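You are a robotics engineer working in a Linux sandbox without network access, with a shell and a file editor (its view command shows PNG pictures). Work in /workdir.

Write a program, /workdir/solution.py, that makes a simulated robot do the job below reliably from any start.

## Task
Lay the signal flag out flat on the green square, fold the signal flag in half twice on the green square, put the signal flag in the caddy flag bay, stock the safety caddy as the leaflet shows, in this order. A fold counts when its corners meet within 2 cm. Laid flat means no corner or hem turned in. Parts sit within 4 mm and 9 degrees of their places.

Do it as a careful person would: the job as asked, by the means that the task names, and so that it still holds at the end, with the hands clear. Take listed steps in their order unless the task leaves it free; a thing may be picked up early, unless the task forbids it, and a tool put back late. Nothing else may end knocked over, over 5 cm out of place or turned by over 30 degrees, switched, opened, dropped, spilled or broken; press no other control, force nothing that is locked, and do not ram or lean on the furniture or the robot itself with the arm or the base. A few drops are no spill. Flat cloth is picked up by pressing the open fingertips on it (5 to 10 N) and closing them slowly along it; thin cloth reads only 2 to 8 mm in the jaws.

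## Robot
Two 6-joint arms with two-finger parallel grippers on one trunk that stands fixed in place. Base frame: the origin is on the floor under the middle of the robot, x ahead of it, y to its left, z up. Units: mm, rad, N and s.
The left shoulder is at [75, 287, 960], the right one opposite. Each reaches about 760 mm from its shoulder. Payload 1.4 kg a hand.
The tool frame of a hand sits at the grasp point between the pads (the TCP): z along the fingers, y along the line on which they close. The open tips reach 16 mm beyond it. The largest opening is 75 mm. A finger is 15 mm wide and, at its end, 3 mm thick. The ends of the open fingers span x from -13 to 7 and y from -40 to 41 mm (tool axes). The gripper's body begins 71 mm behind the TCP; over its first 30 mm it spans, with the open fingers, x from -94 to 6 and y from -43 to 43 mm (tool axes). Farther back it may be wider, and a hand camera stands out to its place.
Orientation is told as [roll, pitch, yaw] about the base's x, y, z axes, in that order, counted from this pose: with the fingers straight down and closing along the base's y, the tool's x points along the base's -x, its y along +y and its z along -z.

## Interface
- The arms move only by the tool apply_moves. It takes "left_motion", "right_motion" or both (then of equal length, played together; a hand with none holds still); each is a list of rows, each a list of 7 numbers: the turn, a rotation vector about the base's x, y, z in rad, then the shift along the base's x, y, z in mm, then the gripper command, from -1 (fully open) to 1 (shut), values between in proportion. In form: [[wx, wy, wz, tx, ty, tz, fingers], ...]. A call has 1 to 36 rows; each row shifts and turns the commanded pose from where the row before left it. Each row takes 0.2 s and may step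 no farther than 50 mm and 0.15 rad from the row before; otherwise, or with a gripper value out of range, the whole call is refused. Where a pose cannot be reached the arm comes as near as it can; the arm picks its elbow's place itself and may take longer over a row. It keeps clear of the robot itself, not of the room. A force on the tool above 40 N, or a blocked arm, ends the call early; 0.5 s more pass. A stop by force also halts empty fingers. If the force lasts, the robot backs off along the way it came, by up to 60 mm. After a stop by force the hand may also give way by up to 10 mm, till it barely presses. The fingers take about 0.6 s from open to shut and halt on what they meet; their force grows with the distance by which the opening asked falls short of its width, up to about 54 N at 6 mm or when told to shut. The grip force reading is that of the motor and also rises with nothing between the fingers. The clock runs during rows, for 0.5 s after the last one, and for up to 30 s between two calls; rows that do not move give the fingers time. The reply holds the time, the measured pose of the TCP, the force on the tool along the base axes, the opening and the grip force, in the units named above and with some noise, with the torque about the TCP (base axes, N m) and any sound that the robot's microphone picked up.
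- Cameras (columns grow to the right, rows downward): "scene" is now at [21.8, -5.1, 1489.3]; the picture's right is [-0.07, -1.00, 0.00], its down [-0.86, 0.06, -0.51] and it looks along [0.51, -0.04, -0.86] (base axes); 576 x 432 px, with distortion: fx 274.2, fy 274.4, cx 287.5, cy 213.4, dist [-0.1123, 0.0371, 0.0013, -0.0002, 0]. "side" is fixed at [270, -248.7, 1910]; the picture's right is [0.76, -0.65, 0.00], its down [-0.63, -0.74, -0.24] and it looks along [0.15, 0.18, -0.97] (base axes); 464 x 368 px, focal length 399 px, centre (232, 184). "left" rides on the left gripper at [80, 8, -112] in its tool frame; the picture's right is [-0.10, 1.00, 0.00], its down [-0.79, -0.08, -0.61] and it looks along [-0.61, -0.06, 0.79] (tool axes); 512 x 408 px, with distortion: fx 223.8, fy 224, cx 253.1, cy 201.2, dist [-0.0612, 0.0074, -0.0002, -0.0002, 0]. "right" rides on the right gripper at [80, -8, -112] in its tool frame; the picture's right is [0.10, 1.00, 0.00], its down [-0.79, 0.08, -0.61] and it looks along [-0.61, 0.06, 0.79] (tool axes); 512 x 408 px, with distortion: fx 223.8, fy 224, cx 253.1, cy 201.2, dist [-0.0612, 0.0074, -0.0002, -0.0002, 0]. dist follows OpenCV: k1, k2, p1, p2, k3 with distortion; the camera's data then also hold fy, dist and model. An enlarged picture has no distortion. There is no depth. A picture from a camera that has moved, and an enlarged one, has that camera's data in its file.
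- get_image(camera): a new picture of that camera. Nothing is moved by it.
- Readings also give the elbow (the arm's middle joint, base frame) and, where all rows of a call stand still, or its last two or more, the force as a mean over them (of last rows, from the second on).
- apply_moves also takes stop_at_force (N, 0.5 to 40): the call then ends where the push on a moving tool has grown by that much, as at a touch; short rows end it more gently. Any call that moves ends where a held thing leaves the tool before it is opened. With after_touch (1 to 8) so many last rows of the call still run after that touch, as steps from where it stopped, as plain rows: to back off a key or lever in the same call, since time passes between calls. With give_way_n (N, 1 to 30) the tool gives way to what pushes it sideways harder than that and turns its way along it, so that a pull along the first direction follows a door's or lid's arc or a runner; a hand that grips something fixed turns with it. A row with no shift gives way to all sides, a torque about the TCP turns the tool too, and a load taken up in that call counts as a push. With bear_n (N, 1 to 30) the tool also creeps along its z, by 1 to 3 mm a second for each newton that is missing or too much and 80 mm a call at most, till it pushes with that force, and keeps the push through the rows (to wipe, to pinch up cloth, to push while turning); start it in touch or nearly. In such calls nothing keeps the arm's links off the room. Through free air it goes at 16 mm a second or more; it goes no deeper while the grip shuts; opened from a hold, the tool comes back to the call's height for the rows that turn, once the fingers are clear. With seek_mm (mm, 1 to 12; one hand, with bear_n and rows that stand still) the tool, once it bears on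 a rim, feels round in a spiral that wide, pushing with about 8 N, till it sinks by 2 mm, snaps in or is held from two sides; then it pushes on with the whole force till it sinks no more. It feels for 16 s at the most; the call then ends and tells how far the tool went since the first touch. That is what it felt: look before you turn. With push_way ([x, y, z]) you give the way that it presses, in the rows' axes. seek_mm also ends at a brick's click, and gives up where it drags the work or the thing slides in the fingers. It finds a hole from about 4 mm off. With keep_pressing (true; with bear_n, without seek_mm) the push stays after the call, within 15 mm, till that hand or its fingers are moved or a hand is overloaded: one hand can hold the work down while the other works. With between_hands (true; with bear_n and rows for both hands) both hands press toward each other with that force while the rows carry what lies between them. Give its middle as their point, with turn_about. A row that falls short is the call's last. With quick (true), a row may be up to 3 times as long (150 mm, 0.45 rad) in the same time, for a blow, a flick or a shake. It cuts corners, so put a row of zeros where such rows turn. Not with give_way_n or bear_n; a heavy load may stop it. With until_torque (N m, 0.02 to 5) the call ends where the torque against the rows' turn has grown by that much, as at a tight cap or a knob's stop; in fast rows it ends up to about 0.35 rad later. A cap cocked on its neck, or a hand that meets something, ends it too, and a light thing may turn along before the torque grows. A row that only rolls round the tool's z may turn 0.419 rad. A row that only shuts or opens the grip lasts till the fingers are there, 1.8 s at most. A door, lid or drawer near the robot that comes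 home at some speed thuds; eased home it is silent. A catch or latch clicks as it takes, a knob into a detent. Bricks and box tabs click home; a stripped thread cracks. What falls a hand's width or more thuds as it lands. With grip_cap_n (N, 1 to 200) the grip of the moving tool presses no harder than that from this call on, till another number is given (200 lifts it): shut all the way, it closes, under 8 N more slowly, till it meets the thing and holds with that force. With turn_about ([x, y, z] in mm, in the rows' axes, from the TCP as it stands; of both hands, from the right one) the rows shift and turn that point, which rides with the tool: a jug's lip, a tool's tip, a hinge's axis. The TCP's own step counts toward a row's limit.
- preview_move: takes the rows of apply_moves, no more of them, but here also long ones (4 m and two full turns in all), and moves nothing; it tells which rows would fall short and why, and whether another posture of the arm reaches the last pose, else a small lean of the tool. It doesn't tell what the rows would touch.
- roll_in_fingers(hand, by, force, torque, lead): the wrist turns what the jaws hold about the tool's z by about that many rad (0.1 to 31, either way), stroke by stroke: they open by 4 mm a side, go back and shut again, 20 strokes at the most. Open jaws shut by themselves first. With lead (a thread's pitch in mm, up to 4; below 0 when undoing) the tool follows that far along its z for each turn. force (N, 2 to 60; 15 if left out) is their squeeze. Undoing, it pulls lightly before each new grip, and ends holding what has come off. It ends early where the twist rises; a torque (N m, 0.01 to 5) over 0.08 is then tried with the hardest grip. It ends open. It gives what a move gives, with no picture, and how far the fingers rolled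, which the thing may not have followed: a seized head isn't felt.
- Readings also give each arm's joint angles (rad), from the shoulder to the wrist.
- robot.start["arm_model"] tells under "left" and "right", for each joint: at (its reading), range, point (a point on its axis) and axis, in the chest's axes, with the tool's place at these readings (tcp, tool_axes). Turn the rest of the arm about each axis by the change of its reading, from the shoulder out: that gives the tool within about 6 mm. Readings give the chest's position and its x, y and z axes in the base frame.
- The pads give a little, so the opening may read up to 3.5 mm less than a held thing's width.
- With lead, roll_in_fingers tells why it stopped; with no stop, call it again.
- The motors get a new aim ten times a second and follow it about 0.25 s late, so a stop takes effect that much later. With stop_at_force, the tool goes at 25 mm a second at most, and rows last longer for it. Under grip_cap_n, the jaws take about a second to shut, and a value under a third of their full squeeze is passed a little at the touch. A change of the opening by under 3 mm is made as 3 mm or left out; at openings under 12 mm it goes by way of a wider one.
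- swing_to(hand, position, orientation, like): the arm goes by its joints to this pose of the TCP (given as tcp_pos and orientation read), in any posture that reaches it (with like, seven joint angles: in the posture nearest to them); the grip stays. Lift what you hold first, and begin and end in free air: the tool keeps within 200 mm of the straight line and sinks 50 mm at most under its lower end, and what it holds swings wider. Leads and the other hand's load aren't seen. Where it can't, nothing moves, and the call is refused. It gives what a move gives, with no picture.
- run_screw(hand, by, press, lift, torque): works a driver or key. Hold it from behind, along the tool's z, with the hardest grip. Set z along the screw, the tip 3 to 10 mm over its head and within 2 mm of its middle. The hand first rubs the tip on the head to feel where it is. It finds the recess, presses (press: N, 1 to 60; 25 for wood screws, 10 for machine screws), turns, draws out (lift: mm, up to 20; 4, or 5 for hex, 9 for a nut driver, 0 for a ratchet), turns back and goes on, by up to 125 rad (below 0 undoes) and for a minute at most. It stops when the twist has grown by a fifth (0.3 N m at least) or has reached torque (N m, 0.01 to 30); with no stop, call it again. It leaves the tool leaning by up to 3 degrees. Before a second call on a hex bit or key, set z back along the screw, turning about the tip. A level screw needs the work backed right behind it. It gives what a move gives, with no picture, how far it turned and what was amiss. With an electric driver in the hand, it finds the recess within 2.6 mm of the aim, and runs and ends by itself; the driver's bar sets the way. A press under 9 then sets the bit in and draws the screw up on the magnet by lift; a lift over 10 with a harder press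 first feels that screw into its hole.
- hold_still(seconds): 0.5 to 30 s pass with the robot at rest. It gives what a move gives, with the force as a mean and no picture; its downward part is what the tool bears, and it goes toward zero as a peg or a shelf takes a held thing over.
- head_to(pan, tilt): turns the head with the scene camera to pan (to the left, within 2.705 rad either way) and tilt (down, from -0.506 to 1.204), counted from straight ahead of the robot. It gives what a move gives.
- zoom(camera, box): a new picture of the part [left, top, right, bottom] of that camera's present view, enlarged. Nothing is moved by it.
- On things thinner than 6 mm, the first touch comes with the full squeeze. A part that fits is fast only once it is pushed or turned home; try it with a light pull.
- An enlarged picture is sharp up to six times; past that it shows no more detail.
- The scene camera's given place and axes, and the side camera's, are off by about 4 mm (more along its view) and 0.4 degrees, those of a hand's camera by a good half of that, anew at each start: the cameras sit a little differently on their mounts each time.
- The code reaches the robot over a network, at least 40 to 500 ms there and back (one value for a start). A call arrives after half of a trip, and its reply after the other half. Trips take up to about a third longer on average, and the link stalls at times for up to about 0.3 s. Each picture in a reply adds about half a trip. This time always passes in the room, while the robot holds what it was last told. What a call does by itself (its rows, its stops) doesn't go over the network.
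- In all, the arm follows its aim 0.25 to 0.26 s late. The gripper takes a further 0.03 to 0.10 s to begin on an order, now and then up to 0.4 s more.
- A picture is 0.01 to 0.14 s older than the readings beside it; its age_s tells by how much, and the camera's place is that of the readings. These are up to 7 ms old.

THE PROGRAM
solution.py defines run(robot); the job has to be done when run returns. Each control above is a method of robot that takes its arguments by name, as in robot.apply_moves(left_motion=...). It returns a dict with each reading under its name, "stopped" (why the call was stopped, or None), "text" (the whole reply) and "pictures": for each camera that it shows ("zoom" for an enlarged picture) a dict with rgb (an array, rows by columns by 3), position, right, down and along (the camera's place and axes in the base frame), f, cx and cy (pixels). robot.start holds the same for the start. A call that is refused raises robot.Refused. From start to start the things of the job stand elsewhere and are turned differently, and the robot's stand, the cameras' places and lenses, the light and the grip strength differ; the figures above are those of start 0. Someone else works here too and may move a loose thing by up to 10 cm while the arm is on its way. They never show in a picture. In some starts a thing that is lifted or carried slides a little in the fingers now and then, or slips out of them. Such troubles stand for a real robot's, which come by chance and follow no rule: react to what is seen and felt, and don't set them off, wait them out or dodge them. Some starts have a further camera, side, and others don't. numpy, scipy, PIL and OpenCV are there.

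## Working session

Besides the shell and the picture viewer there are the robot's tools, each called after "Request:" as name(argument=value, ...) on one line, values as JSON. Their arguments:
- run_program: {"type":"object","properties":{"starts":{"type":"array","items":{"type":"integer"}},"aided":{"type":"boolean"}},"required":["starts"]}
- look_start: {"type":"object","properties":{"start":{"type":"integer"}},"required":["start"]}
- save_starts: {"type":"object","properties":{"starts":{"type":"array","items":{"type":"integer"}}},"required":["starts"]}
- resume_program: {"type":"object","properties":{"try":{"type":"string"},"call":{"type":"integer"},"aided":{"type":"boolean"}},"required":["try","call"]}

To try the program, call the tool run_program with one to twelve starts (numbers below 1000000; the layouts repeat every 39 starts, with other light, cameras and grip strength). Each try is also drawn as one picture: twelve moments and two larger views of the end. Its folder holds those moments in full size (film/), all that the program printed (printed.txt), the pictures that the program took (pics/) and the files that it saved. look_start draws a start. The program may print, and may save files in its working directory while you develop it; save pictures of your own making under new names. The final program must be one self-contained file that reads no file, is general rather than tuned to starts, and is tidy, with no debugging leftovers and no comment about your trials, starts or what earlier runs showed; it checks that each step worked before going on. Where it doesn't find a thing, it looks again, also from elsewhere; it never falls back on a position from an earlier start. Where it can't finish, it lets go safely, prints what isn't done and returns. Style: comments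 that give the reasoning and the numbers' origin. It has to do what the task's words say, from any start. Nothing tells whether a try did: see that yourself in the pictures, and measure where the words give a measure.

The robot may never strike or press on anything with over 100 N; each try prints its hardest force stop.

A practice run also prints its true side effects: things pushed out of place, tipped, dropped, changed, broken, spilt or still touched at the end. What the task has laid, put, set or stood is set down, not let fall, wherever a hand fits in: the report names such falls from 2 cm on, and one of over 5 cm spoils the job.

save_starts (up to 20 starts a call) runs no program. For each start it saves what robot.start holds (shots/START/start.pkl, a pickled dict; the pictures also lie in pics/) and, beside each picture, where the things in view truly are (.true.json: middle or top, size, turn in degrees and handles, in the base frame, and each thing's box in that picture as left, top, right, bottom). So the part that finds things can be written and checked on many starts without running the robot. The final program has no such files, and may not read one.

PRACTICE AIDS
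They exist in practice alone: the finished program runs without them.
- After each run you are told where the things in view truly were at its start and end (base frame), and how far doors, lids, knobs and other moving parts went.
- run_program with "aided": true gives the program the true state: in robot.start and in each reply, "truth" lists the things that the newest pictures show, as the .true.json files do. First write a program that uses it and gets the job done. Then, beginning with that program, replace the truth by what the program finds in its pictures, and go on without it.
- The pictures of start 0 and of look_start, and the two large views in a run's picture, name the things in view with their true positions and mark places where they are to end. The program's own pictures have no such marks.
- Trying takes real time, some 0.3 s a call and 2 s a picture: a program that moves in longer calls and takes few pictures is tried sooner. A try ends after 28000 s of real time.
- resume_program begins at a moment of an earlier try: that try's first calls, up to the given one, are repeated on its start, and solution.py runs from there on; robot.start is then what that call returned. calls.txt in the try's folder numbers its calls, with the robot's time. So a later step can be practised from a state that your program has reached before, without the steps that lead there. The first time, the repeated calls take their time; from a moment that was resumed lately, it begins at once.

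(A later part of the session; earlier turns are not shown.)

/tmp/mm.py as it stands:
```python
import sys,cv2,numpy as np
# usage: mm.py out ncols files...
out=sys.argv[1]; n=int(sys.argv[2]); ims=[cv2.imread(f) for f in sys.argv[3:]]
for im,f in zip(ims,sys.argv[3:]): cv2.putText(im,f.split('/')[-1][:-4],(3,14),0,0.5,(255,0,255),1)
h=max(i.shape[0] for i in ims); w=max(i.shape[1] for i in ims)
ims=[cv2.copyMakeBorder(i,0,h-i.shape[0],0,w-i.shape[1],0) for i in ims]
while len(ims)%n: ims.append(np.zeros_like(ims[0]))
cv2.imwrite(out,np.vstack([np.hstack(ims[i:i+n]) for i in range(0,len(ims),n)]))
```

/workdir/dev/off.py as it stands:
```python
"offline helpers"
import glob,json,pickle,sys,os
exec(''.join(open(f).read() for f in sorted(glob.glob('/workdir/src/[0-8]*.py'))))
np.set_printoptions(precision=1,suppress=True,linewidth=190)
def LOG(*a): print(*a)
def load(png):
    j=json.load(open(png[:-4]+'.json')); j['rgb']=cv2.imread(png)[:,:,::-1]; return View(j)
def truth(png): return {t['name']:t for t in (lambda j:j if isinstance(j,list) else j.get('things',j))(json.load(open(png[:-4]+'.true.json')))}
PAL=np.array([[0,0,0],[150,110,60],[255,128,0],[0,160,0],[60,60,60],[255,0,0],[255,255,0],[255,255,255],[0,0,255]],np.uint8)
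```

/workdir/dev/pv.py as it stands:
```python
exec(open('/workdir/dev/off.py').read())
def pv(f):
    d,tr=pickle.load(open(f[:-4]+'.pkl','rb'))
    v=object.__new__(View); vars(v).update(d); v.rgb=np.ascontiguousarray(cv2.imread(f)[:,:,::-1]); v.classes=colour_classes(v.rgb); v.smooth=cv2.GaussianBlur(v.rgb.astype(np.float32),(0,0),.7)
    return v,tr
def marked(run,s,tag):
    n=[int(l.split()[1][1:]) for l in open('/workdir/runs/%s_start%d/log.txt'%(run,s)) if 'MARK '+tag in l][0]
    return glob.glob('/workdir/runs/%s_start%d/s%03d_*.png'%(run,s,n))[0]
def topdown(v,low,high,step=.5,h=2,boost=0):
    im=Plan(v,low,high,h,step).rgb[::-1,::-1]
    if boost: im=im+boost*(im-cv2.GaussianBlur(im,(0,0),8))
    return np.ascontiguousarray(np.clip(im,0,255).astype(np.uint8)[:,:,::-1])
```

```bash
cd /workdir && for s in 61 66 68 70 71 73 74 76 77 78 79; do grep -E " ridge | redown| hang | pinched [0-9.]*$|spots" runs/137_start$s/log.txt | tail -5 | cut -c1-150; echo; done; for f in 93 95 96 98 99 125 126 129 130 134; do echo "--- e$f"; cat dev/e$f.py; done
```

```text
 981 #171 spots [329.08  86.29] [378.98  82.3 ] [463.13 257.94] [ 435.4  -116.64]
1071 #179 pinched 1.9
1098 #182    ridge 435,236,0 416,-89,0 410,-95,1 423,237,14 top 38 open 0.39 Bw -325 Cw -332
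1116 #186 redown [-1.77  1.25 -1.01]
1244 #191    hang 434,75,62 437,70,46 438,52,46 426,106,66 top 228 open 0.06 Bw 1 Cw -1

 797 #161 spots [323.5  189.15] [390.79 189.74] [444.35 373.06] [449.91  -4.6 ]
 880 #169 pinched 2.2
 898 #172    ridge 422,352,0 430,23,0 429,20,0 416,347,1 top 42 open 0.41 Bw -257 Cw -259
 918 #176 redown [-3.2   1.3   3.85]
1028 #181    hang 451,187,59 459,178,53 463,163,56 440,200,63 top 230 open 0.08 Bw 0 Cw -6

 992 #171 spots [324.   180.54] [389.48 181.86] [434.96 366.69] [444.87 -12.95]
1103 #179 pinched 2.2
1129 #182    ridge 411,347,0 423,20,0 418,14,1 417,336,1 top 39 open 0.38 Bw 146 Cw 154
1152 #186 redown [-4.08  0.19  3.68]
1226 #191    hang 448,184,54 438,182,48 442,176,47 447,208,71 top 212 open 0.06 Bw -10 Cw -6

 816 #171 spots [322.91 184.81] [389.9 185.7] [443.21 367.15] [450.37  -6.26]
 940 #179 pinched 2.2
 965 #182    ridge 403,352,2 425,17,0 428,13,1 403,351,7 top 35 open 0.41 Bw -21 Cw -24
 982 #186 redown [-1.62  1.28  1.97]
1061 #191    hang 435,194,47 442,190,49 450,177,48 424,207,51 top 220 open 0.07 Bw 2 Cw 0

 930 #163 spots [326.56 134.37] [378.97 131.75] [457.69 310.32] [441.09 -65.91]
1031 #171 pinched 2.0
1063 #174    ridge 421,301,0 417,-41,0 415,-45,1 429,293,1 top 35 open 0.41 Bw 243 Cw 248
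1092 #178 redown [-3.48  1.75  3.27]
1177 #183    hang 439,133,48 435,130,42 439,113,42 436,143,55 top 224 open 0.07 Bw -4 Cw -5

 957 #183 spots [327.34 232.07] [378.21 232.66] [444.03 416.81] [450.72  38.12]
1061 #191 pinched 1.9
1082 #194    ridge 415,398,2 429,71,0 434,67,1 423,392,3 top 44 open 0.39 Bw 253 Cw 253
1109 #198 redown [-1.53  0.47  7.15]
1225 #203    hang 429,237,42 425,224,44 441,220,46 438,251,57 top 230 open 0.07 Bw 3 Cw 19

1111 #210 spots [340.13 243.96] [406.55 239.57] [470.86 410.72] [449.15  49.34]
1315 #218 pinched 2.3
1335 #221    ridge 435,395,0 431,77,0 428,70,1 440,391,9 top 38 open 0.39 Bw 248 Cw 256
1375 #225 redown [-0.74  0.01  4.2 ]
1450 #230    hang 453,260,53 459,248,50 468,221,51 444,265,62 top 220 open 0.07 Bw -7 Cw -26

 933 #172 spots [318.89 283.29] [389.92 281.51] [455.37 462.32] [448.17  85.59]
1027 #180 pinched 2.0
1049 #183    ridge 420,444,7 424,110,0 424,109,1 416,440,5 top 35 open 0.41 Bw -239 Cw -240
1072 #187 redown [-2.97  0.17  2.41]
1153 #192    hang 440,287,48 438,276,43 449,270,48 435,289,60 top 227 open 0.06 Bw -10 Cw -12

 817 #162 spots [326.18 233.12] [377.96 233.46] [445.7  415.41] [450.45  40.45]
 907 #170 pinched 2.1
 928 #173    ridge 418,393,0 418,63,0 421,62,1 413,393,0 top 36 open 0.40 Bw -329 Cw -330
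 946 #177 redown [-2.34  0.1   1.75]
1022 #182    hang 426,225,52 429,225,43 435,197,52 430,240,58 top 221 open 0.07 Bw 2 Cw 15

1000 #208 spots [330.58 232.95] [380.99 236.68] [435.03 425.28] [465.41  46.32]
1071 #216 pinched 1.9
1093 #219    ridge 406,408,0 442,72,0 434,66,1 400,393,8 top 38 open 0.40 Bw -157 Cw -152
1108 #223 redown [-1.39  0.7  -1.2 ]
1175 #228    hang 430,234,46 442,229,46 443,225,45 417,265,64 top 223 open 0.07 Bw 9 Cw 8

 819 #168 spots [323.52 282.76] [392.17 285.46] [436.87 470.55] [454.02  92.56]
 922 #176 pinched 2.2
 949 #179    ridge 392,456,0 424,116,0 425,112,1 398,448,1 top 41 open 0.39 Bw 178 Cw 179
 974 #183 redown [-3.27  0.6  -0.2 ]
1122 #188    hang 429,295,41 455,283,63 468,254,68 431,307,55 top 219 open 0.06 Bw 27 Cw 45

--- e93
def run(robot):
    b=restore(robot,'103_start0',277); L,R=b.left,b.right; snap_f(b,'start')
    A,B,C,D=corners(b); v=unit(B-A); u=np.array([-v[1],v[0]]); c=(A+B)/2-8*u
    watch(b,(440,-190),h=130,tilt=35); pts=([340,200,TABLE],[560,200,TABLE-10],[450,200,TABLE+220],[340,60,TABLE])
    ridge_pinch(b,c,u); s0=L.tip[:2]; yaw=heading(u)
    P=lambda k,h,t,r=0:(at_height(s0-v*k,h),turn(np.r_[u,0]*math.radians(r))@AX(t,0,yaw))
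    for j,q in enumerate(([(0,70,8)],[(0,125,4)],[(0,180,0)],[(-60,185,0)],[(0,150,0),(40,120,3,-10)],[(90,60,8,-25)],[(125,15,12,-35)])):
        goto2(b,{L:[P(*x) for x in q]},step=9); snap_r(b,'t%d'%j,pts); mark(b)
        if j in (0,2): snap_f(b,'f')
    open2(b,(L,),30,rows=4); shift2(b,{L:[0,30,70]},step=12)
    aside(b,L); snap_at(b,[430,230,TABLE],'end',r=130); GAPS4(b); mark(b,'e')
--- e95
def run(robot):
    b=restore(robot,'105_start0',295 if 0 else 294); L,R=b.left,b.right
    tent_regrip(b,(501,204))
    lay_path(b,431,([(204,90),(204,180)],[(300,190),(400,190)],[(360,160),(300,140)],[(220,115)],[(140,80)],[(80,50,0,5),(35,20,0,5)]),side=([320,200,TABLE],[540,200,TABLE-10],[450,200,TABLE+220],[340,60,TABLE]))
--- e96
def run(robot):
    b=restore(robot,'103_start0',277); L,R=b.left,b.right; snap_f(b,'start')
    A,B,C,D=corners(b); v=unit(B-A); u=np.array([-v[1],v[0]]); c=(A+B)/2-122*u; yaw=heading(u); LOG(c)
    watch(b,(440,-190),h=130,tilt=35); side=([320,200,TABLE],[540,200,TABLE-10],[450,200,TABLE+220],[340,60,TABLE])
    down2(b,{L:(c,AX(0,0,yaw))},72,6); snap_tips(b,L,'d')
    close2(b,(L,),72,19,rows=12,force=6); snap_tips(b,L,'c'); L.play([L.aim],[0]); LOG('gap',L.gap); TT(L)
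    shift2(b,{L:[0,0,22]},step=5); L.resume_from_reading(); goto2(b,{L:[(at_height(c,32),AX(0,0,yaw))]}); snap_f(b,'tent'); mark(b,'tent')
    open2(b,(L,),72,rows=6); snap_f(b,'open'); mark(b,'open'); m=c+50*u
    goto2(b,{L:[(at_height(m,32),AX(0,0,yaw))]}); L.shift(at_height(m,8)-L.tip,step=6,rest=1); LOG(L.tip); snap_tips(b,L,'d')
    L.fingers(19,rows=8,rest=0); L.play([L.aim],[0]); LOG('gap',L.gap); TT(L); mark(b,'regrip')
    lay_path(b,m[0],([(204,90),(204,180)],[(300,190),(400,190)],[(360,160),(300,140),(220,115)],[(140,80),(90,50,0,5),(55,20,0,5)]),side=side)
--- e98
def run(robot):
    b=restore(robot,'110_start0',303); L,R=b.left,b.right; b.overview(); GAPS4(b)
    A,B,C,D=corners(b)
    nudge_top(b,L,(A+D)/2+[-55,-25],[2,24]); aside(b,L); snap_at(b,[440,120,TABLE],'one',r=130); GAPS4(b); mark(b)
    A,B,C,D=corners(b)
    nudge_top(b,L,(A+D)/2+[-25,-20],(B+C-A-D)/2); aside(b,L); snap_at(b,[440,120,TABLE],'two',r=130); GAPS4(b); mark(b)
--- e99
def run(robot):
    b=start_up(robot); LOG('calibrated'); D={}
    D['wide']=b.overview(); G=Gp(b)
    D['square']=b.close_up([G(i*215,j*270,0) for i in (-1,1) for j in (-1,1)])
    mark(b,'ready')
    robot=ROBOT; robot.head_to(pan=-0.75,tilt=0.95); b.left.rest(); D['wide2']=b.overview()
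    T=dict(ROBOT.truth); P=np.array([T[k]['middle'] for k in HOLES if k in T])
    D['parts']=b.close_up(np.vstack([P+[40,40,70],P-[40,40,50]]))
    for k in HOLES:
        if k in T: p=np.array(T[k]['middle']); D[k]=b.close_up([p+[45,45,70],p-[45,45,70],p+[45,-45,0],p-[45,-45,0]])
    D['truth']=dict(ROBOT.truth); D['bench']=b; pickle.dump(_flat(D),open('data.pkl','wb')); LOG('done')
--- e125
def right_only(robot):
    b=Bench(Counted(robot)); L,R=b.left,b.right
    b.park(L); b.park(R); b.survey(); C=lambda x,y:placed(b.caddy,(x,y))
    b.calibrate(R,[(C(60,-30),190,0),(C(40,-100),220,.6),(C(60,30),170,-.6),(C(-60,200),170,0),(C(-120,120),150,.5),(C(60,0),130,0)])
    return b
def run(robot):
    n=start_number(robot); b=right_only(robot); R=b.right; LOG('start',n); mark(b,'ready')
    if n==0:
        p=np.array([420,-120,1000.]); b.face(-.25,.75)
        for k,(tilt,spin,op) in enumerate(((.85,0,75),(.85,0,30),(.85,1.57,75),(.85,-1.57,30),(0,0,30))):
            A=tool_axes(-.28,tilt,spin); R.travel(p,A,op); R.settle(p,A); R.rest(); b.overview()
            P,A=R.pose; v=b.close_up(P+np.array([[x,y,z] for x in(-110,120) for y in(-100,100) for z in(-170,25)])@A.T); _keep(v,'hand%d'%k); pickle.dump((P,A,R.gap),open('hand%d.pkl'%k,'wb'))
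    b.park(R); b.face(-.7,.95); b.overview()
    v=b.close_up(np.vstack([at_height(placed(b.caddy,[[-260,-110],[280,-110],[280,-470],[-260,-470]]),h) for h in(0,130)])); _keep(v,'parts')
    T=dict(ROBOT.truth); LOG(list(T))
    for name,t in T.items():
        if 'size' in t and t['size'][0]<60 and t['size'][2]>50 and t['centre'][1]<b.caddy[1]:
            xy=world(b,t['centre']); h=t['size'][2]
            tip=at_height(xy,150); A=tool_axes(R.azimuth(tip),.45)
            R.travel(tcp_for(tip,A),A,75,clear=160); R.rest()
            v,read=b.hand_view(R,at_height(xy,0)+np.array([[x,y,z] for x in(-40,40) for y in(-40,40) for z in(0,h)])); _keep(v,'p_'+name.replace(' ','_'))
    mark(b,'end')
--- e126
def run(robot):
    n=start_number(robot); b=right_only(robot); R=b.right; LOG('start',n); mark(b,'ready')
    if n==0:
        p=np.array([330,60,1080.]); b.face(0,.85); eye=b.overview().p; los=unit(p-eye); z=unit(np.cross(los,[1,0,0])); z*=np.sign(z[1]); k=0
        for op in(75,30):
          for a in np.radians([0,90,180,270]):
            x=turn(z*a)@-los; A=np.c_[x,np.cross(z,x),z]; s=R.slack(p,A); LOG(a,s)
            if s<.02: continue
            R.travel(p,A,op); R.settle(p,A); R.rest(); b.overview()
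            P,A=R.pose; v=b.close_up(P+np.array([[x,y,z] for x in(-100,100) for y in(-70,70) for z in(-140,25)])@A.T); _keep(v,'hand%d'%k); pickle.dump((P,A,R.gap),open('hand%d.pkl'%k,'wb')); k+=1
        return
    b.park(R); b.face(-.7,.95); b.overview()
    for x in(-130,130):
        v=b.close_up(np.vstack([at_height(placed(b.caddy,box_corners((260,300))+(x,-280)),h) for h in(0,100)])); _keep(v,'parts')
    T=dict(ROBOT.truth)
    for name,H in (('signal horn',50),('flashlight',92),('shear pin tube',46),('spare plug tube',70),('large bung',56),('medium bung',50),('small bung',43),('patch tub',52)):
        t=T[name]; xy=world(b,t['centre']); h=t['size'][2]; hole=placed(b.caddy,HOLES[name][:2]); tilt=(0,.35,.5,.5)[n]; tag=name.replace(' ','_')
        A=tool_axes(R.azimuth(xy),tilt); B=tool_axes(R.azimuth(hole),tilt); op=min(75,t['size'][1]+22)
        grip=at_height(xy,H)-A[:,2]*10
        R.travel(grip+UP*(h-H+25),A,op,clear=150); R.go(grip+UP*8,A,step=20); R.settle(grip,A,1.); R.rest()
        pts=np.array([[x,y,z] for x in(-40,40) for y in(-50,50) for z in(-20,h)])
        v,read=b.hand_view(R,at_height(xy,0)+pts); _keep(v,'at_'+tag)
        R.fingers(0,rows=1,rest=1,grip_cap_n=25); LOG(name,'gap',R.gap,ROBOT.last['right_grip_force'],R.pose[0]-grip)
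        P,Q=R.pose; foot=Q.T@(at_height(xy,0)-P)
        goal=at_height(hole,44)-B@foot
        R.travel(goal+UP*15,B,clear=150+H); R.settle(goal,B,.8,5); R.rest()
        v,read=b.hand_view(R,at_height(hole,30)+pts); _keep(v,'over_'+tag); pickle.dump((R.pose,foot),open('over_%s.pkl'%tag,'wb')); t=ROBOT.truth[name]
        LOG(name,'over',world(b,t['centre'])-hole,t['tilt'],t['foot_top_z'],'est',R.pose[0]+R.pose[1]@foot-at_height(hole,0),R.force)
        for k in range(3):
            R.shift(UP*-12,step=4,rest=1); LOG('  in',R.pose[0]+R.pose[1]@foot-at_height(hole,0),R.force)
        R.fingers(t['size'][1]+10,rows=2); R.shift(UP*(h-H+30),step=20)
        v,read=b.hand_view(R,at_height(hole,30)+pts); _keep(v,'left_'+tag); t=ROBOT.truth[name]; LOG(name,'left',world(b,t['centre'])-hole,t['tilt'],t['foot_top_z'])
    b.park(R); mark(b,'end')
--- e129
def steer(s,grasp,spot,axis,step=3,**options):
    arm=s.arm; (p,R),(foot,now)=arm.pose,s.held_pose(grasp); lean=turn(np.cross(now,axis))
    goal=arm.aim[0]+spot-foot+(lean-np.eye(3))@(p-foot),lean@arm.aim[1]
    return arm.play([row[arm] for row in divide({arm:arm.aim},{arm:goal},step)]+[goal],**options)
def run(robot):
    n=start_number(robot); b=right_only(robot); arm=b.right; LOG('start',n)
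    s=Stock(b); name=list(SHAPES)[[4,4,7,0,1,2,3,5,6,7,6,1][n-1]]; s.survey(name); grasp=s.take(name); s.carry(name,grasp,s.hole(name,FOAM+32))
    for a,c in ((0,0),(3,0),(-3,0),(0,2.5),(2,-2.5),(5,0),(-2,2)):
      for method in ('lean','seek'):
        hole=s.measure(name,grasp); c0=np.array(ROBOT.truth['safety caddy']['centre'])
        if hole is None or arm.gap<5: LOG('no measure'); return
        b.caddy[:2]+=(hole-s.hole(name,0))[:2]
        side=unit(arm.pose[1][:,1]*(1,1,0)); ahead=np.cross(side,UP); aim=hole+a*ahead+c*side; rel=lambda:np.round((s.held_pose(grasp)[0]-hole)@np.c_[ahead,side,UP],1)
        if method=='lean':
            ax=unit(UP-.2*ahead); notes=[]
            for h in (24,15,9): steer(s,grasp,aim+3*ahead+h*UP,ax,step=5 if h>20 else 3)
            notes.append(rel()); why=steer(s,grasp,aim+3*ahead-5*UP,ax,step=2,stop_at_force=4); notes.append((rel(),bool(why)))
            arm.shift(-7*ahead-6*UP,step=1.5,rest=1); notes.append((rel(),arm.force))
            steer(s,grasp,s.held_pose(grasp)[0]-7*UP,UP,step=4); notes.append((rel(),arm.force))
            arm.shift((hole[2]-28.5-s.held_pose(grasp)[0][2])*UP,step=2.5,rest=1,stop_at_force=7)
        else:
            for h in (24,15,9,4): steer(s,grasp,aim+h*UP,UP,step=5 if h>20 else 3)
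            notes=[rel()]; why=arm.shift(-14*UP,step=2,rest=1,stop_at_force=4); notes.append((rel(),bool(why)))
            if rel()[2]>-5:
                arm.play([arm.aim]*2,bear_n=8,seek_mm=6,push_way=[0,0,-1]); arm.resume_from_reading(); notes.append([l for l in ROBOT.last['text'].split('\n') if ':' not in l[:24]][:2])
            else: arm.shift((hole[2]-28.5-s.held_pose(grasp)[0][2])*UP,step=2.5,rest=1,stop_at_force=7)
        end=rel(); F=arm.force; arm.shift(15*UP,step=4,rest=0)
        steer(s,grasp,s.held_pose(grasp)[0]*(1,1,0)+(hole[2]+8)*UP,UP,step=6); arm.go(s.hole(name,FOAM+32)-arm.pose[1]@grasp.held[0],turn(np.cross(s.held_pose(grasp)[1],UP))@arm.pose[1],step=8,rest=2)
        LOG('TRIAL',name,method,(a,c),'OK' if end[2]<-15 else 'MISS',end,F,*notes)
--- e130
def steer(s,grasp,spot,axis,step=3,**options):
    arm=s.arm; (p,R),(foot,now)=arm.pose,s.held_pose(grasp); lean=turn(np.cross(now,axis))
    goal=arm.aim[0]+spot-foot+(lean-np.eye(3))@(p-foot),lean@arm.aim[1]
    return arm.play([row[arm] for row in divide({arm:arm.aim},{arm:goal},step)]+[goal],**options)
def run(robot):
    n=start_number(robot); b=right_only(robot); arm=b.right; LOG('start',n)
    s=Stock(b); name=list(SHAPES)[[4,4,7,0,1,2,3,5,6,7,6,1][n-1]]; s.survey(name); grasp=s.take(name); s.carry(name,grasp,s.hole(name,FOAM+32)); held=grasp.held
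    for a,c in ((-3,0),(-3,2.2),(-3,-2.2),(-6,0),(0,0)):
      for lean in (0,.12):
        grasp.held=held
        hole=s.measure(name,grasp)
        if hole is None or arm.gap<5: LOG('no measure'); return
        b.caddy[:2]+=(hole-s.hole(name,0))[:2]
        side=unit(arm.pose[1][:,1]*(1,1,0)); ahead=np.cross(side,UP); aim=hole+a*ahead+c*side; rel=lambda:np.round((s.held_pose(grasp)[0]-hole)@np.c_[ahead,side,UP],1)
        ax=unit(UP+lean*ahead); notes=[]
        for h in (24,15,8): steer(s,grasp,aim+h*UP,ax,step=5 if h>20 else 3)
        notes.append(rel()); why=steer(s,grasp,aim-8*UP,ax,step=2,stop_at_force=4); notes.append((rel(),int(bool(why))))
        for k in range(7):
            r=rel()
            if r[2]<-6.5 or r[0]>4: break
            arm.shift(2.5*ahead-2*UP-side*np.clip(r[1]-c,-1,1),step=1.6,rest=0); notes.append(rel())
        notes.append(('F',arm.force))
        if rel()[2]<-6.5:
            steer(s,grasp,s.held_pose(grasp)[0]-8*UP,UP,step=4); notes.append(rel())
            arm.shift((hole[2]-28.5-s.held_pose(grasp)[0][2])*UP,step=2.5,rest=1,stop_at_force=7)
        end=rel(); F=arm.force; arm.shift(15*UP,step=4,rest=0)
        steer(s,grasp,s.held_pose(grasp)[0]*(1,1,0)+(hole[2]+8)*UP,UP,step=6); arm.go(s.hole(name,FOAM+32)-arm.pose[1]@grasp.held[0],turn(np.cross(s.held_pose(grasp)[1],UP))@arm.pose[1],step=8,rest=2)
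        LOG('TRIAL',name,'lean',lean,(a,c),'OK' if end[2]<-15 else 'MISS',end,F,*notes)
--- e134
def DEV_corner(b,strip,i,j):
    c,t=_tc(b); return local(strip.pose,(c[i,:2]+c[j,:2])/2)
def DEV_both():
    c=np.array(ROBOT.truth['signal flag']['own_corners']); ok=length(c[0]-c[3])<35 and min(c[0,2],c[3,2])>748; LOG('both',ok); return ok
def DEV_look(b,arm,tag):
    if arm is not b.left: return
    if tag in('down','swept'): return snap_hand(b,arm,'h'+tag)
    R=b.right
    if length(R.aimed[0][:2]-(110,-620))<20:
        p=at_height(placed(b.square,(-30,-400)),200); R.travel(p,tool_axes(1.35,.4),opening=75,clear=190)
    if tag=='opened': DEV_truth(b,tag)
    v,_=b.hand_view(R,arm.tip+np.array([[130,0,40],[-130,0,40],[130,-70,-50],[-130,-70,-50]])); cv2.imwrite('s%03d_r%s.png'%(ROBOT.n,tag),v.rgb[::-1,::-1,::-1])
def run(robot):
    n=start_number(robot)
    try:
        b=start_up(robot); LOG('start',n); mark(b,'ready')
        grips=[[(45,1.5),(45,3),(55,2)],[(32,1.5),(45,1.5),(55,2)],[(45,0),(32,3),(55,2)]][n%3]
        V.update(fly=1,grips=grips,inset=[66,42][n//3%2],landing=[[(60,45),(25,24),(0,12)],[(30,60),(0,45),(0,14)]][n>6],inset3=[66,45][n%2],bite=[36,45][n//2%2],dip3=2.5,limit=520)
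        LOG(V); w=FlagWork(b)
        try:
            for k in range(2):
                flag=w.lay_flat(); mark(b,'flat')
                if w.fold_lengthwise(flag): break
                w.spread_out(); w.look_folded(); mark(b,'respread')
            strip=w.look_folded(); mark(b,'one')
            w.fold_over(strip); packet=w.look_folded(); mark(b,'two')
            w.stow(packet); b.park(b.right); b.overview(); v=b.close_up(at_height(placed(b.caddy,box_corners(CADDY,20)),20)); _keep(v,'bay'); c,t=_tc(b); LOG('BAY',_show(c,t),_gaps(c)); mark(b,'stowed')
        except Failed as e: LOG('FAILED',e)
    except SystemExit: LOG('LIMIT')
```

```bash
cd /workdir && ls runs/137_start61/*ridge*.png runs/137_start61/*hang*.png; cat dev/td2.py; cat tools/mont.sh; cat src/40_flag.py
```

```text
runs/137_start61/s182_ridge.png
runs/137_start61/s191_hang.png
# top-down montage with true corners: run tag half scale cols starts...
import sys
exec(open('/workdir/dev/pv.py').read())
run,tags=sys.argv[1:3]; half=float(sys.argv[3]); step=float(sys.argv[4]); cols=int(sys.argv[5]); ims=[]
for s in sys.argv[6:]:
  for tag in tags.split(','):
    try: f=marked(run,int(s),tag[1:]) if tag[0]=='@' else sorted(glob.glob('/workdir/runs/%s_start%s/s*_%s.png'%(run,s,tag)))[0]
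    except IndexError: continue
    v,tr=pv(f); t=tr['signal flag']; c=np.array(t['centre'])[:2]
    im=topdown(v,c-half,c+half,step,boost=1.5); cv2.putText(im,'%s/%s %s'%(run,s,tag),(4,16),0,.5,(255,0,255),2)
    for n,p in zip('ABCD',t['own_corners']):
        q=(c+half-np.array(p[:2]))/step; cv2.circle(im,(int(q[1]),int(q[0])),3,(255,0,0),-1); cv2.putText(im,n,(int(q[1])-14,int(q[0])-4),0,.5,(255,0,0),2)
    ims.append(im)
while len(ims)%cols: ims.append(ims[0]*0)
cv2.imwrite('v/m.png',np.vstack([np.hstack(ims[i:i+cols]) for i in range(0,len(ims),cols)]))
#!/bin/bash
# montage: ncols files...
cd /workdir; n=$1; shift; python3 tools/mm.py v/m.png $n "$@"; python3 -c "
import cv2
im=cv2.imread('v/m.png'); k=min(1,1700/im.shape[1]); cv2.imwrite('v/m.png',cv2.resize(im,None,fx=k,fy=k,interpolation=cv2.INTER_AREA))"
# ---------------------------------------------------------------------------
# Seeing the flag
# ---------------------------------------------------------------------------
# The flag's own x runs along the hoist, from its yellow to its red end; its y points to the
# hoist. Its origin is where its middle would be if it lay flat.
HOIST = FLAG[1] / 2
BACKGROUND = [WOOD, GREEN]
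STRIP, PACKET = (140, 375), (138, 167)      # its size after each fold; the folds' loops take some cloth


def hoist_outline(pose):
    """The edges of the flag's hoist end, which lies flat whatever the fly does."""
    def edge(a, b, inner, outer):
        return straight_edge(*at_height(placed(pose, [a, b]), 0), inner, outer, count=40)

    x, inner, end = FLAG[0] / 2, HOIST - BAND, HOIST - 200
    return (edge((x, HOIST), (-x, HOIST), [PALE], BACKGROUND)
            + edge((-x, inner), (x - 30, inner), [PALE], [YELLOW])
            + edge((-x, inner), (-x, end), [YELLOW], BACKGROUND)
            + edge((x, end), (x, inner - 20), [RED], BACKGROUND))


def spot_flag(view, low, high):
    """The flag's rough pose, from its white band with the yellow beside it; None if not there."""
    plan = Plan(view, low, high, 0, 5.0)

    def box(size, y):
        return lambda own: 1.0 * within(own + (0, HOIST - 60), size, 0, (0, y))

    def side(own, margin):
        own = own + (0, HOIST - 60)
        return 1.0 * within(own, (FLAG[0] + 2 * margin, 140), 0, (0, HOIST - 70 + margin))

    def yellow(own):
        x, y = np.moveaxis(own + (0, HOIST - 60), -1, 0)
        return side(own, 0) * (y < HOIST - BAND) * np.sign(y / FLAG[1] - x / FLAG[0])

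    # The pattern is centred 60 mm inside the hoist, which keeps it small.
    pose, score = plan.best_match(
        [(plan.mask(PALE), lambda own: 2 * box((FLAG[0], BAND), HOIST - BAND / 2)(own)),
         (plan.mask(YELLOW), yellow),
         (plan.mask(*BACKGROUND), lambda own: 0.5 * side(own, 15) - 1.5 * side(own, 0))],
        np.radians(np.arange(-180, 180, 4)), 185)
    return np.r_[placed(pose, (0, 60 - HOIST)), pose[2]] if score > 22000 else None


def cloth_mask(classes, *more):
    """The largest patch of flag colours. Red and yellow blur to orange where they meet."""
    mask = ndimage.binary_closing(np.isin(classes, (RED, YELLOW, *more)), iterations=3)
    labels, count = ndimage.label(ndimage.binary_opening(ndimage.binary_fill_holes(mask), iterations=2))
    return (labels == 1 + np.bincount(labels.ravel(), minlength=2)[1:].argmax()) & (count > 0)


class Spread:
    """The unfolded flag in a picture: its pose, and how far the cloth reaches from the hoist.
    Where that is less than the flag's length, the rest lies turned over on it as a flap."""

    def __init__(self, view, rough):
        fit = Fit(lambda pose: [(view, hoist_outline(pose))], rough, [15, 15, 0.07], reaches=(20, 12, 7))
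        self.pose, self.seen = fit.x, (np.abs(fit.miss) < 4).sum() > 70
        self.xs, self.ys = np.arange(-190.0, 191, 2), np.arange(HOIST - BAND - 5, -HOIST - 45, -2)
        own = np.stack(np.meshgrid(self.xs, self.ys, indexing="ij"), -1)
        classes = sample(view.classes, view.project(at_height(placed(self.pose, own), 0)), smooth=False)
        self.mask = cloth_mask(np.pad(classes, ((0, 0), (6, 0)), mode="edge"))[:, 6:]
        self.reaches = BAND + 4 + 2.0 * self.mask.sum(1)

        self.shortfall = FLAG[1] - min(self.reach(x) for x in range(-130, 131, 20))   # depth of the flap
        inside = np.abs(self.xs) < 125
        slope, middle = np.polyfit(self.xs[inside], HOIST - self.reaches[inside], 1)
        out = unit([slope, -1.0])

        def laid_back(points):
            return points - 2 * np.maximum((points - (0, middle)) @ out, 0)[:, None] * out

        self.flap_corner = max(laid_back(box_corners(FLAG)[2:]), key=lambda corner: corner[1])
        # The middle of the cloth's weight, and its mean distance from there.
        grid = laid_back(np.stack(np.meshgrid(*[np.linspace(-0.49, 0.49, 50)] * 2), -1).reshape(-1, 2) * FLAG)
        self.middle = grid.mean(0)
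        self.radius = np.linalg.norm(grid - self.middle, axis=1).mean()

    def reach(self, x):
        return float(np.median(self.reaches[np.abs(self.xs - x) < 9]))

    def sides(self, y):
        """Own x of the two long edges at own y."""
        rows = self.mask[:, np.abs(self.ys - y) < 9].mean(1) > 0.5
        return (self.xs[rows][0] - 1, self.xs[rows][-1] + 1) if rows.any() else (0.0, 0.0)

    @property
    def flat(self):
        # Waves take up to 30 mm of the length; a corner that turns in takes more than 45.
        return self.shortfall <= 45


class Folded:
    """The folded flag on the square: a rectangle that lies roughly square to the bench.
    Its pose has x pointing away from the robot; size is its depth and width."""

    def __init__(self, view, low, high, height=3.0):
        plan = Plan(view, low, high, height, 1.5)
        self.classes, self.xy = plan.classes, plan.xy
        self.mask = cloth_mask(plan.classes, PALE)
        self.seen = self.mask.sum() * 1.5 ** 2 > 0.15 * np.prod(FLAG)
        if not self.seen:
            return
        points = plan.xy[self.mask]
        # Taken four times, the directions of a rectangle's sides all agree.
        slope = [ndimage.gaussian_filter(1.0 * self.mask, 4, order=order) for order in ((1, 0), (0, 1))]
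        yaw = np.angle(((slope[0] + 1j * slope[1]) ** 4).sum()) / 4
        self.pose = np.r_[points.mean(0), yaw]
        self.points = local(self.pose, points)
        self.size = np.array([np.ptp(self.span(0, 0)), np.ptp(self.span(1, 0))])

    def span(self, axis, at, width=24):
        """From where to where the cloth runs along one of its own axes, at a place on the other."""
        near = self.points[np.abs(self.points[:, 1 - axis] - at) < width / 2, axis]
        return np.percentile(near, [1, 99]) + np.array([-1, 1]) * 0.01 * np.ptp(near)

    def measures(self, size):
        """Whether it has this size, which scatters by 10 mm. Layers that lie askew add to it."""
        return bool(np.all(np.abs(self.size - size) < 35))

    def corners(self):
        """Its two far corners, the left one first."""
        found = []
        for side, pick in ((1, 1), (-1, 0)):
            y = self.span(1, 0, width=100)[pick]
            x = self.span(0, y - side * 28, width=36)[1]
            found.append(placed(self.pose, (x, self.span(1, x - 30, width=36)[pick])))
        return found
```

```bash
cd /workdir && cat dev/pv.py; python3 dev/td2.py 137 @one,ridge,@two 215 1.0 3 61 73 79 && cp v/m.png v/a.png; python3 - <<'E'
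import cv2,glob
ims=[]
for s in (61,66,68,70,73,74,78,79):
    f=glob.glob('/workdir/runs/137_start%d/s*_hang.png'%s)[0]; im=cv2.imread(f); print(im.shape); h,w=im.shape[:2]
    ims.append(cv2.resize(im,(425,int(425*h/w)))[:300] if h/w*425>=300 else cv2.copyMakeBorder(cv2.resize(im,(425,int(425*h/w))),0,300-int(425*h/w),0,0,0))
import numpy as np
cv2.imwrite('/workdir/v/b.png',np.vstack([np.hstack(ims[:4]),np.hstack(ims[4:])]))
E
```

```text
exec(open('/workdir/dev/off.py').read())
def pv(f):
    d,tr=pickle.load(open(f[:-4]+'.pkl','rb'))
    v=object.__new__(View); vars(v).update(d); v.rgb=np.ascontiguousarray(cv2.imread(f)[:,:,::-1]); v.classes=colour_classes(v.rgb); v.smooth=cv2.GaussianBlur(v.rgb.astype(np.float32),(0,0),.7)
    return v,tr
def marked(run,s,tag):
    n=[int(l.split()[1][1:]) for l in open('/workdir/runs/%s_start%d/log.txt'%(run,s)) if 'MARK '+tag in l][0]
    return glob.glob('/workdir/runs/%s_start%d/s%03d_*.png'%(run,s,n))[0]
def topdown(v,low,high,step=.5,h=2,boost=0):
    im=Plan(v,low,high,h,step).rgb[::-1,::-1]
    if boost: im=im+boost*(im-cv2.GaussianBlur(im,(0,0),8))
    return np.ascontiguousarray(np.clip(im,0,255).astype(np.uint8)[:,:,::-1])
(435, 576, 3)
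(435, 576, 3)
(435, 576, 3)
(435, 576, 3)
(435, 576, 3)
(435, 576, 3)
(435, 576, 3)
(435, 576, 3)
```

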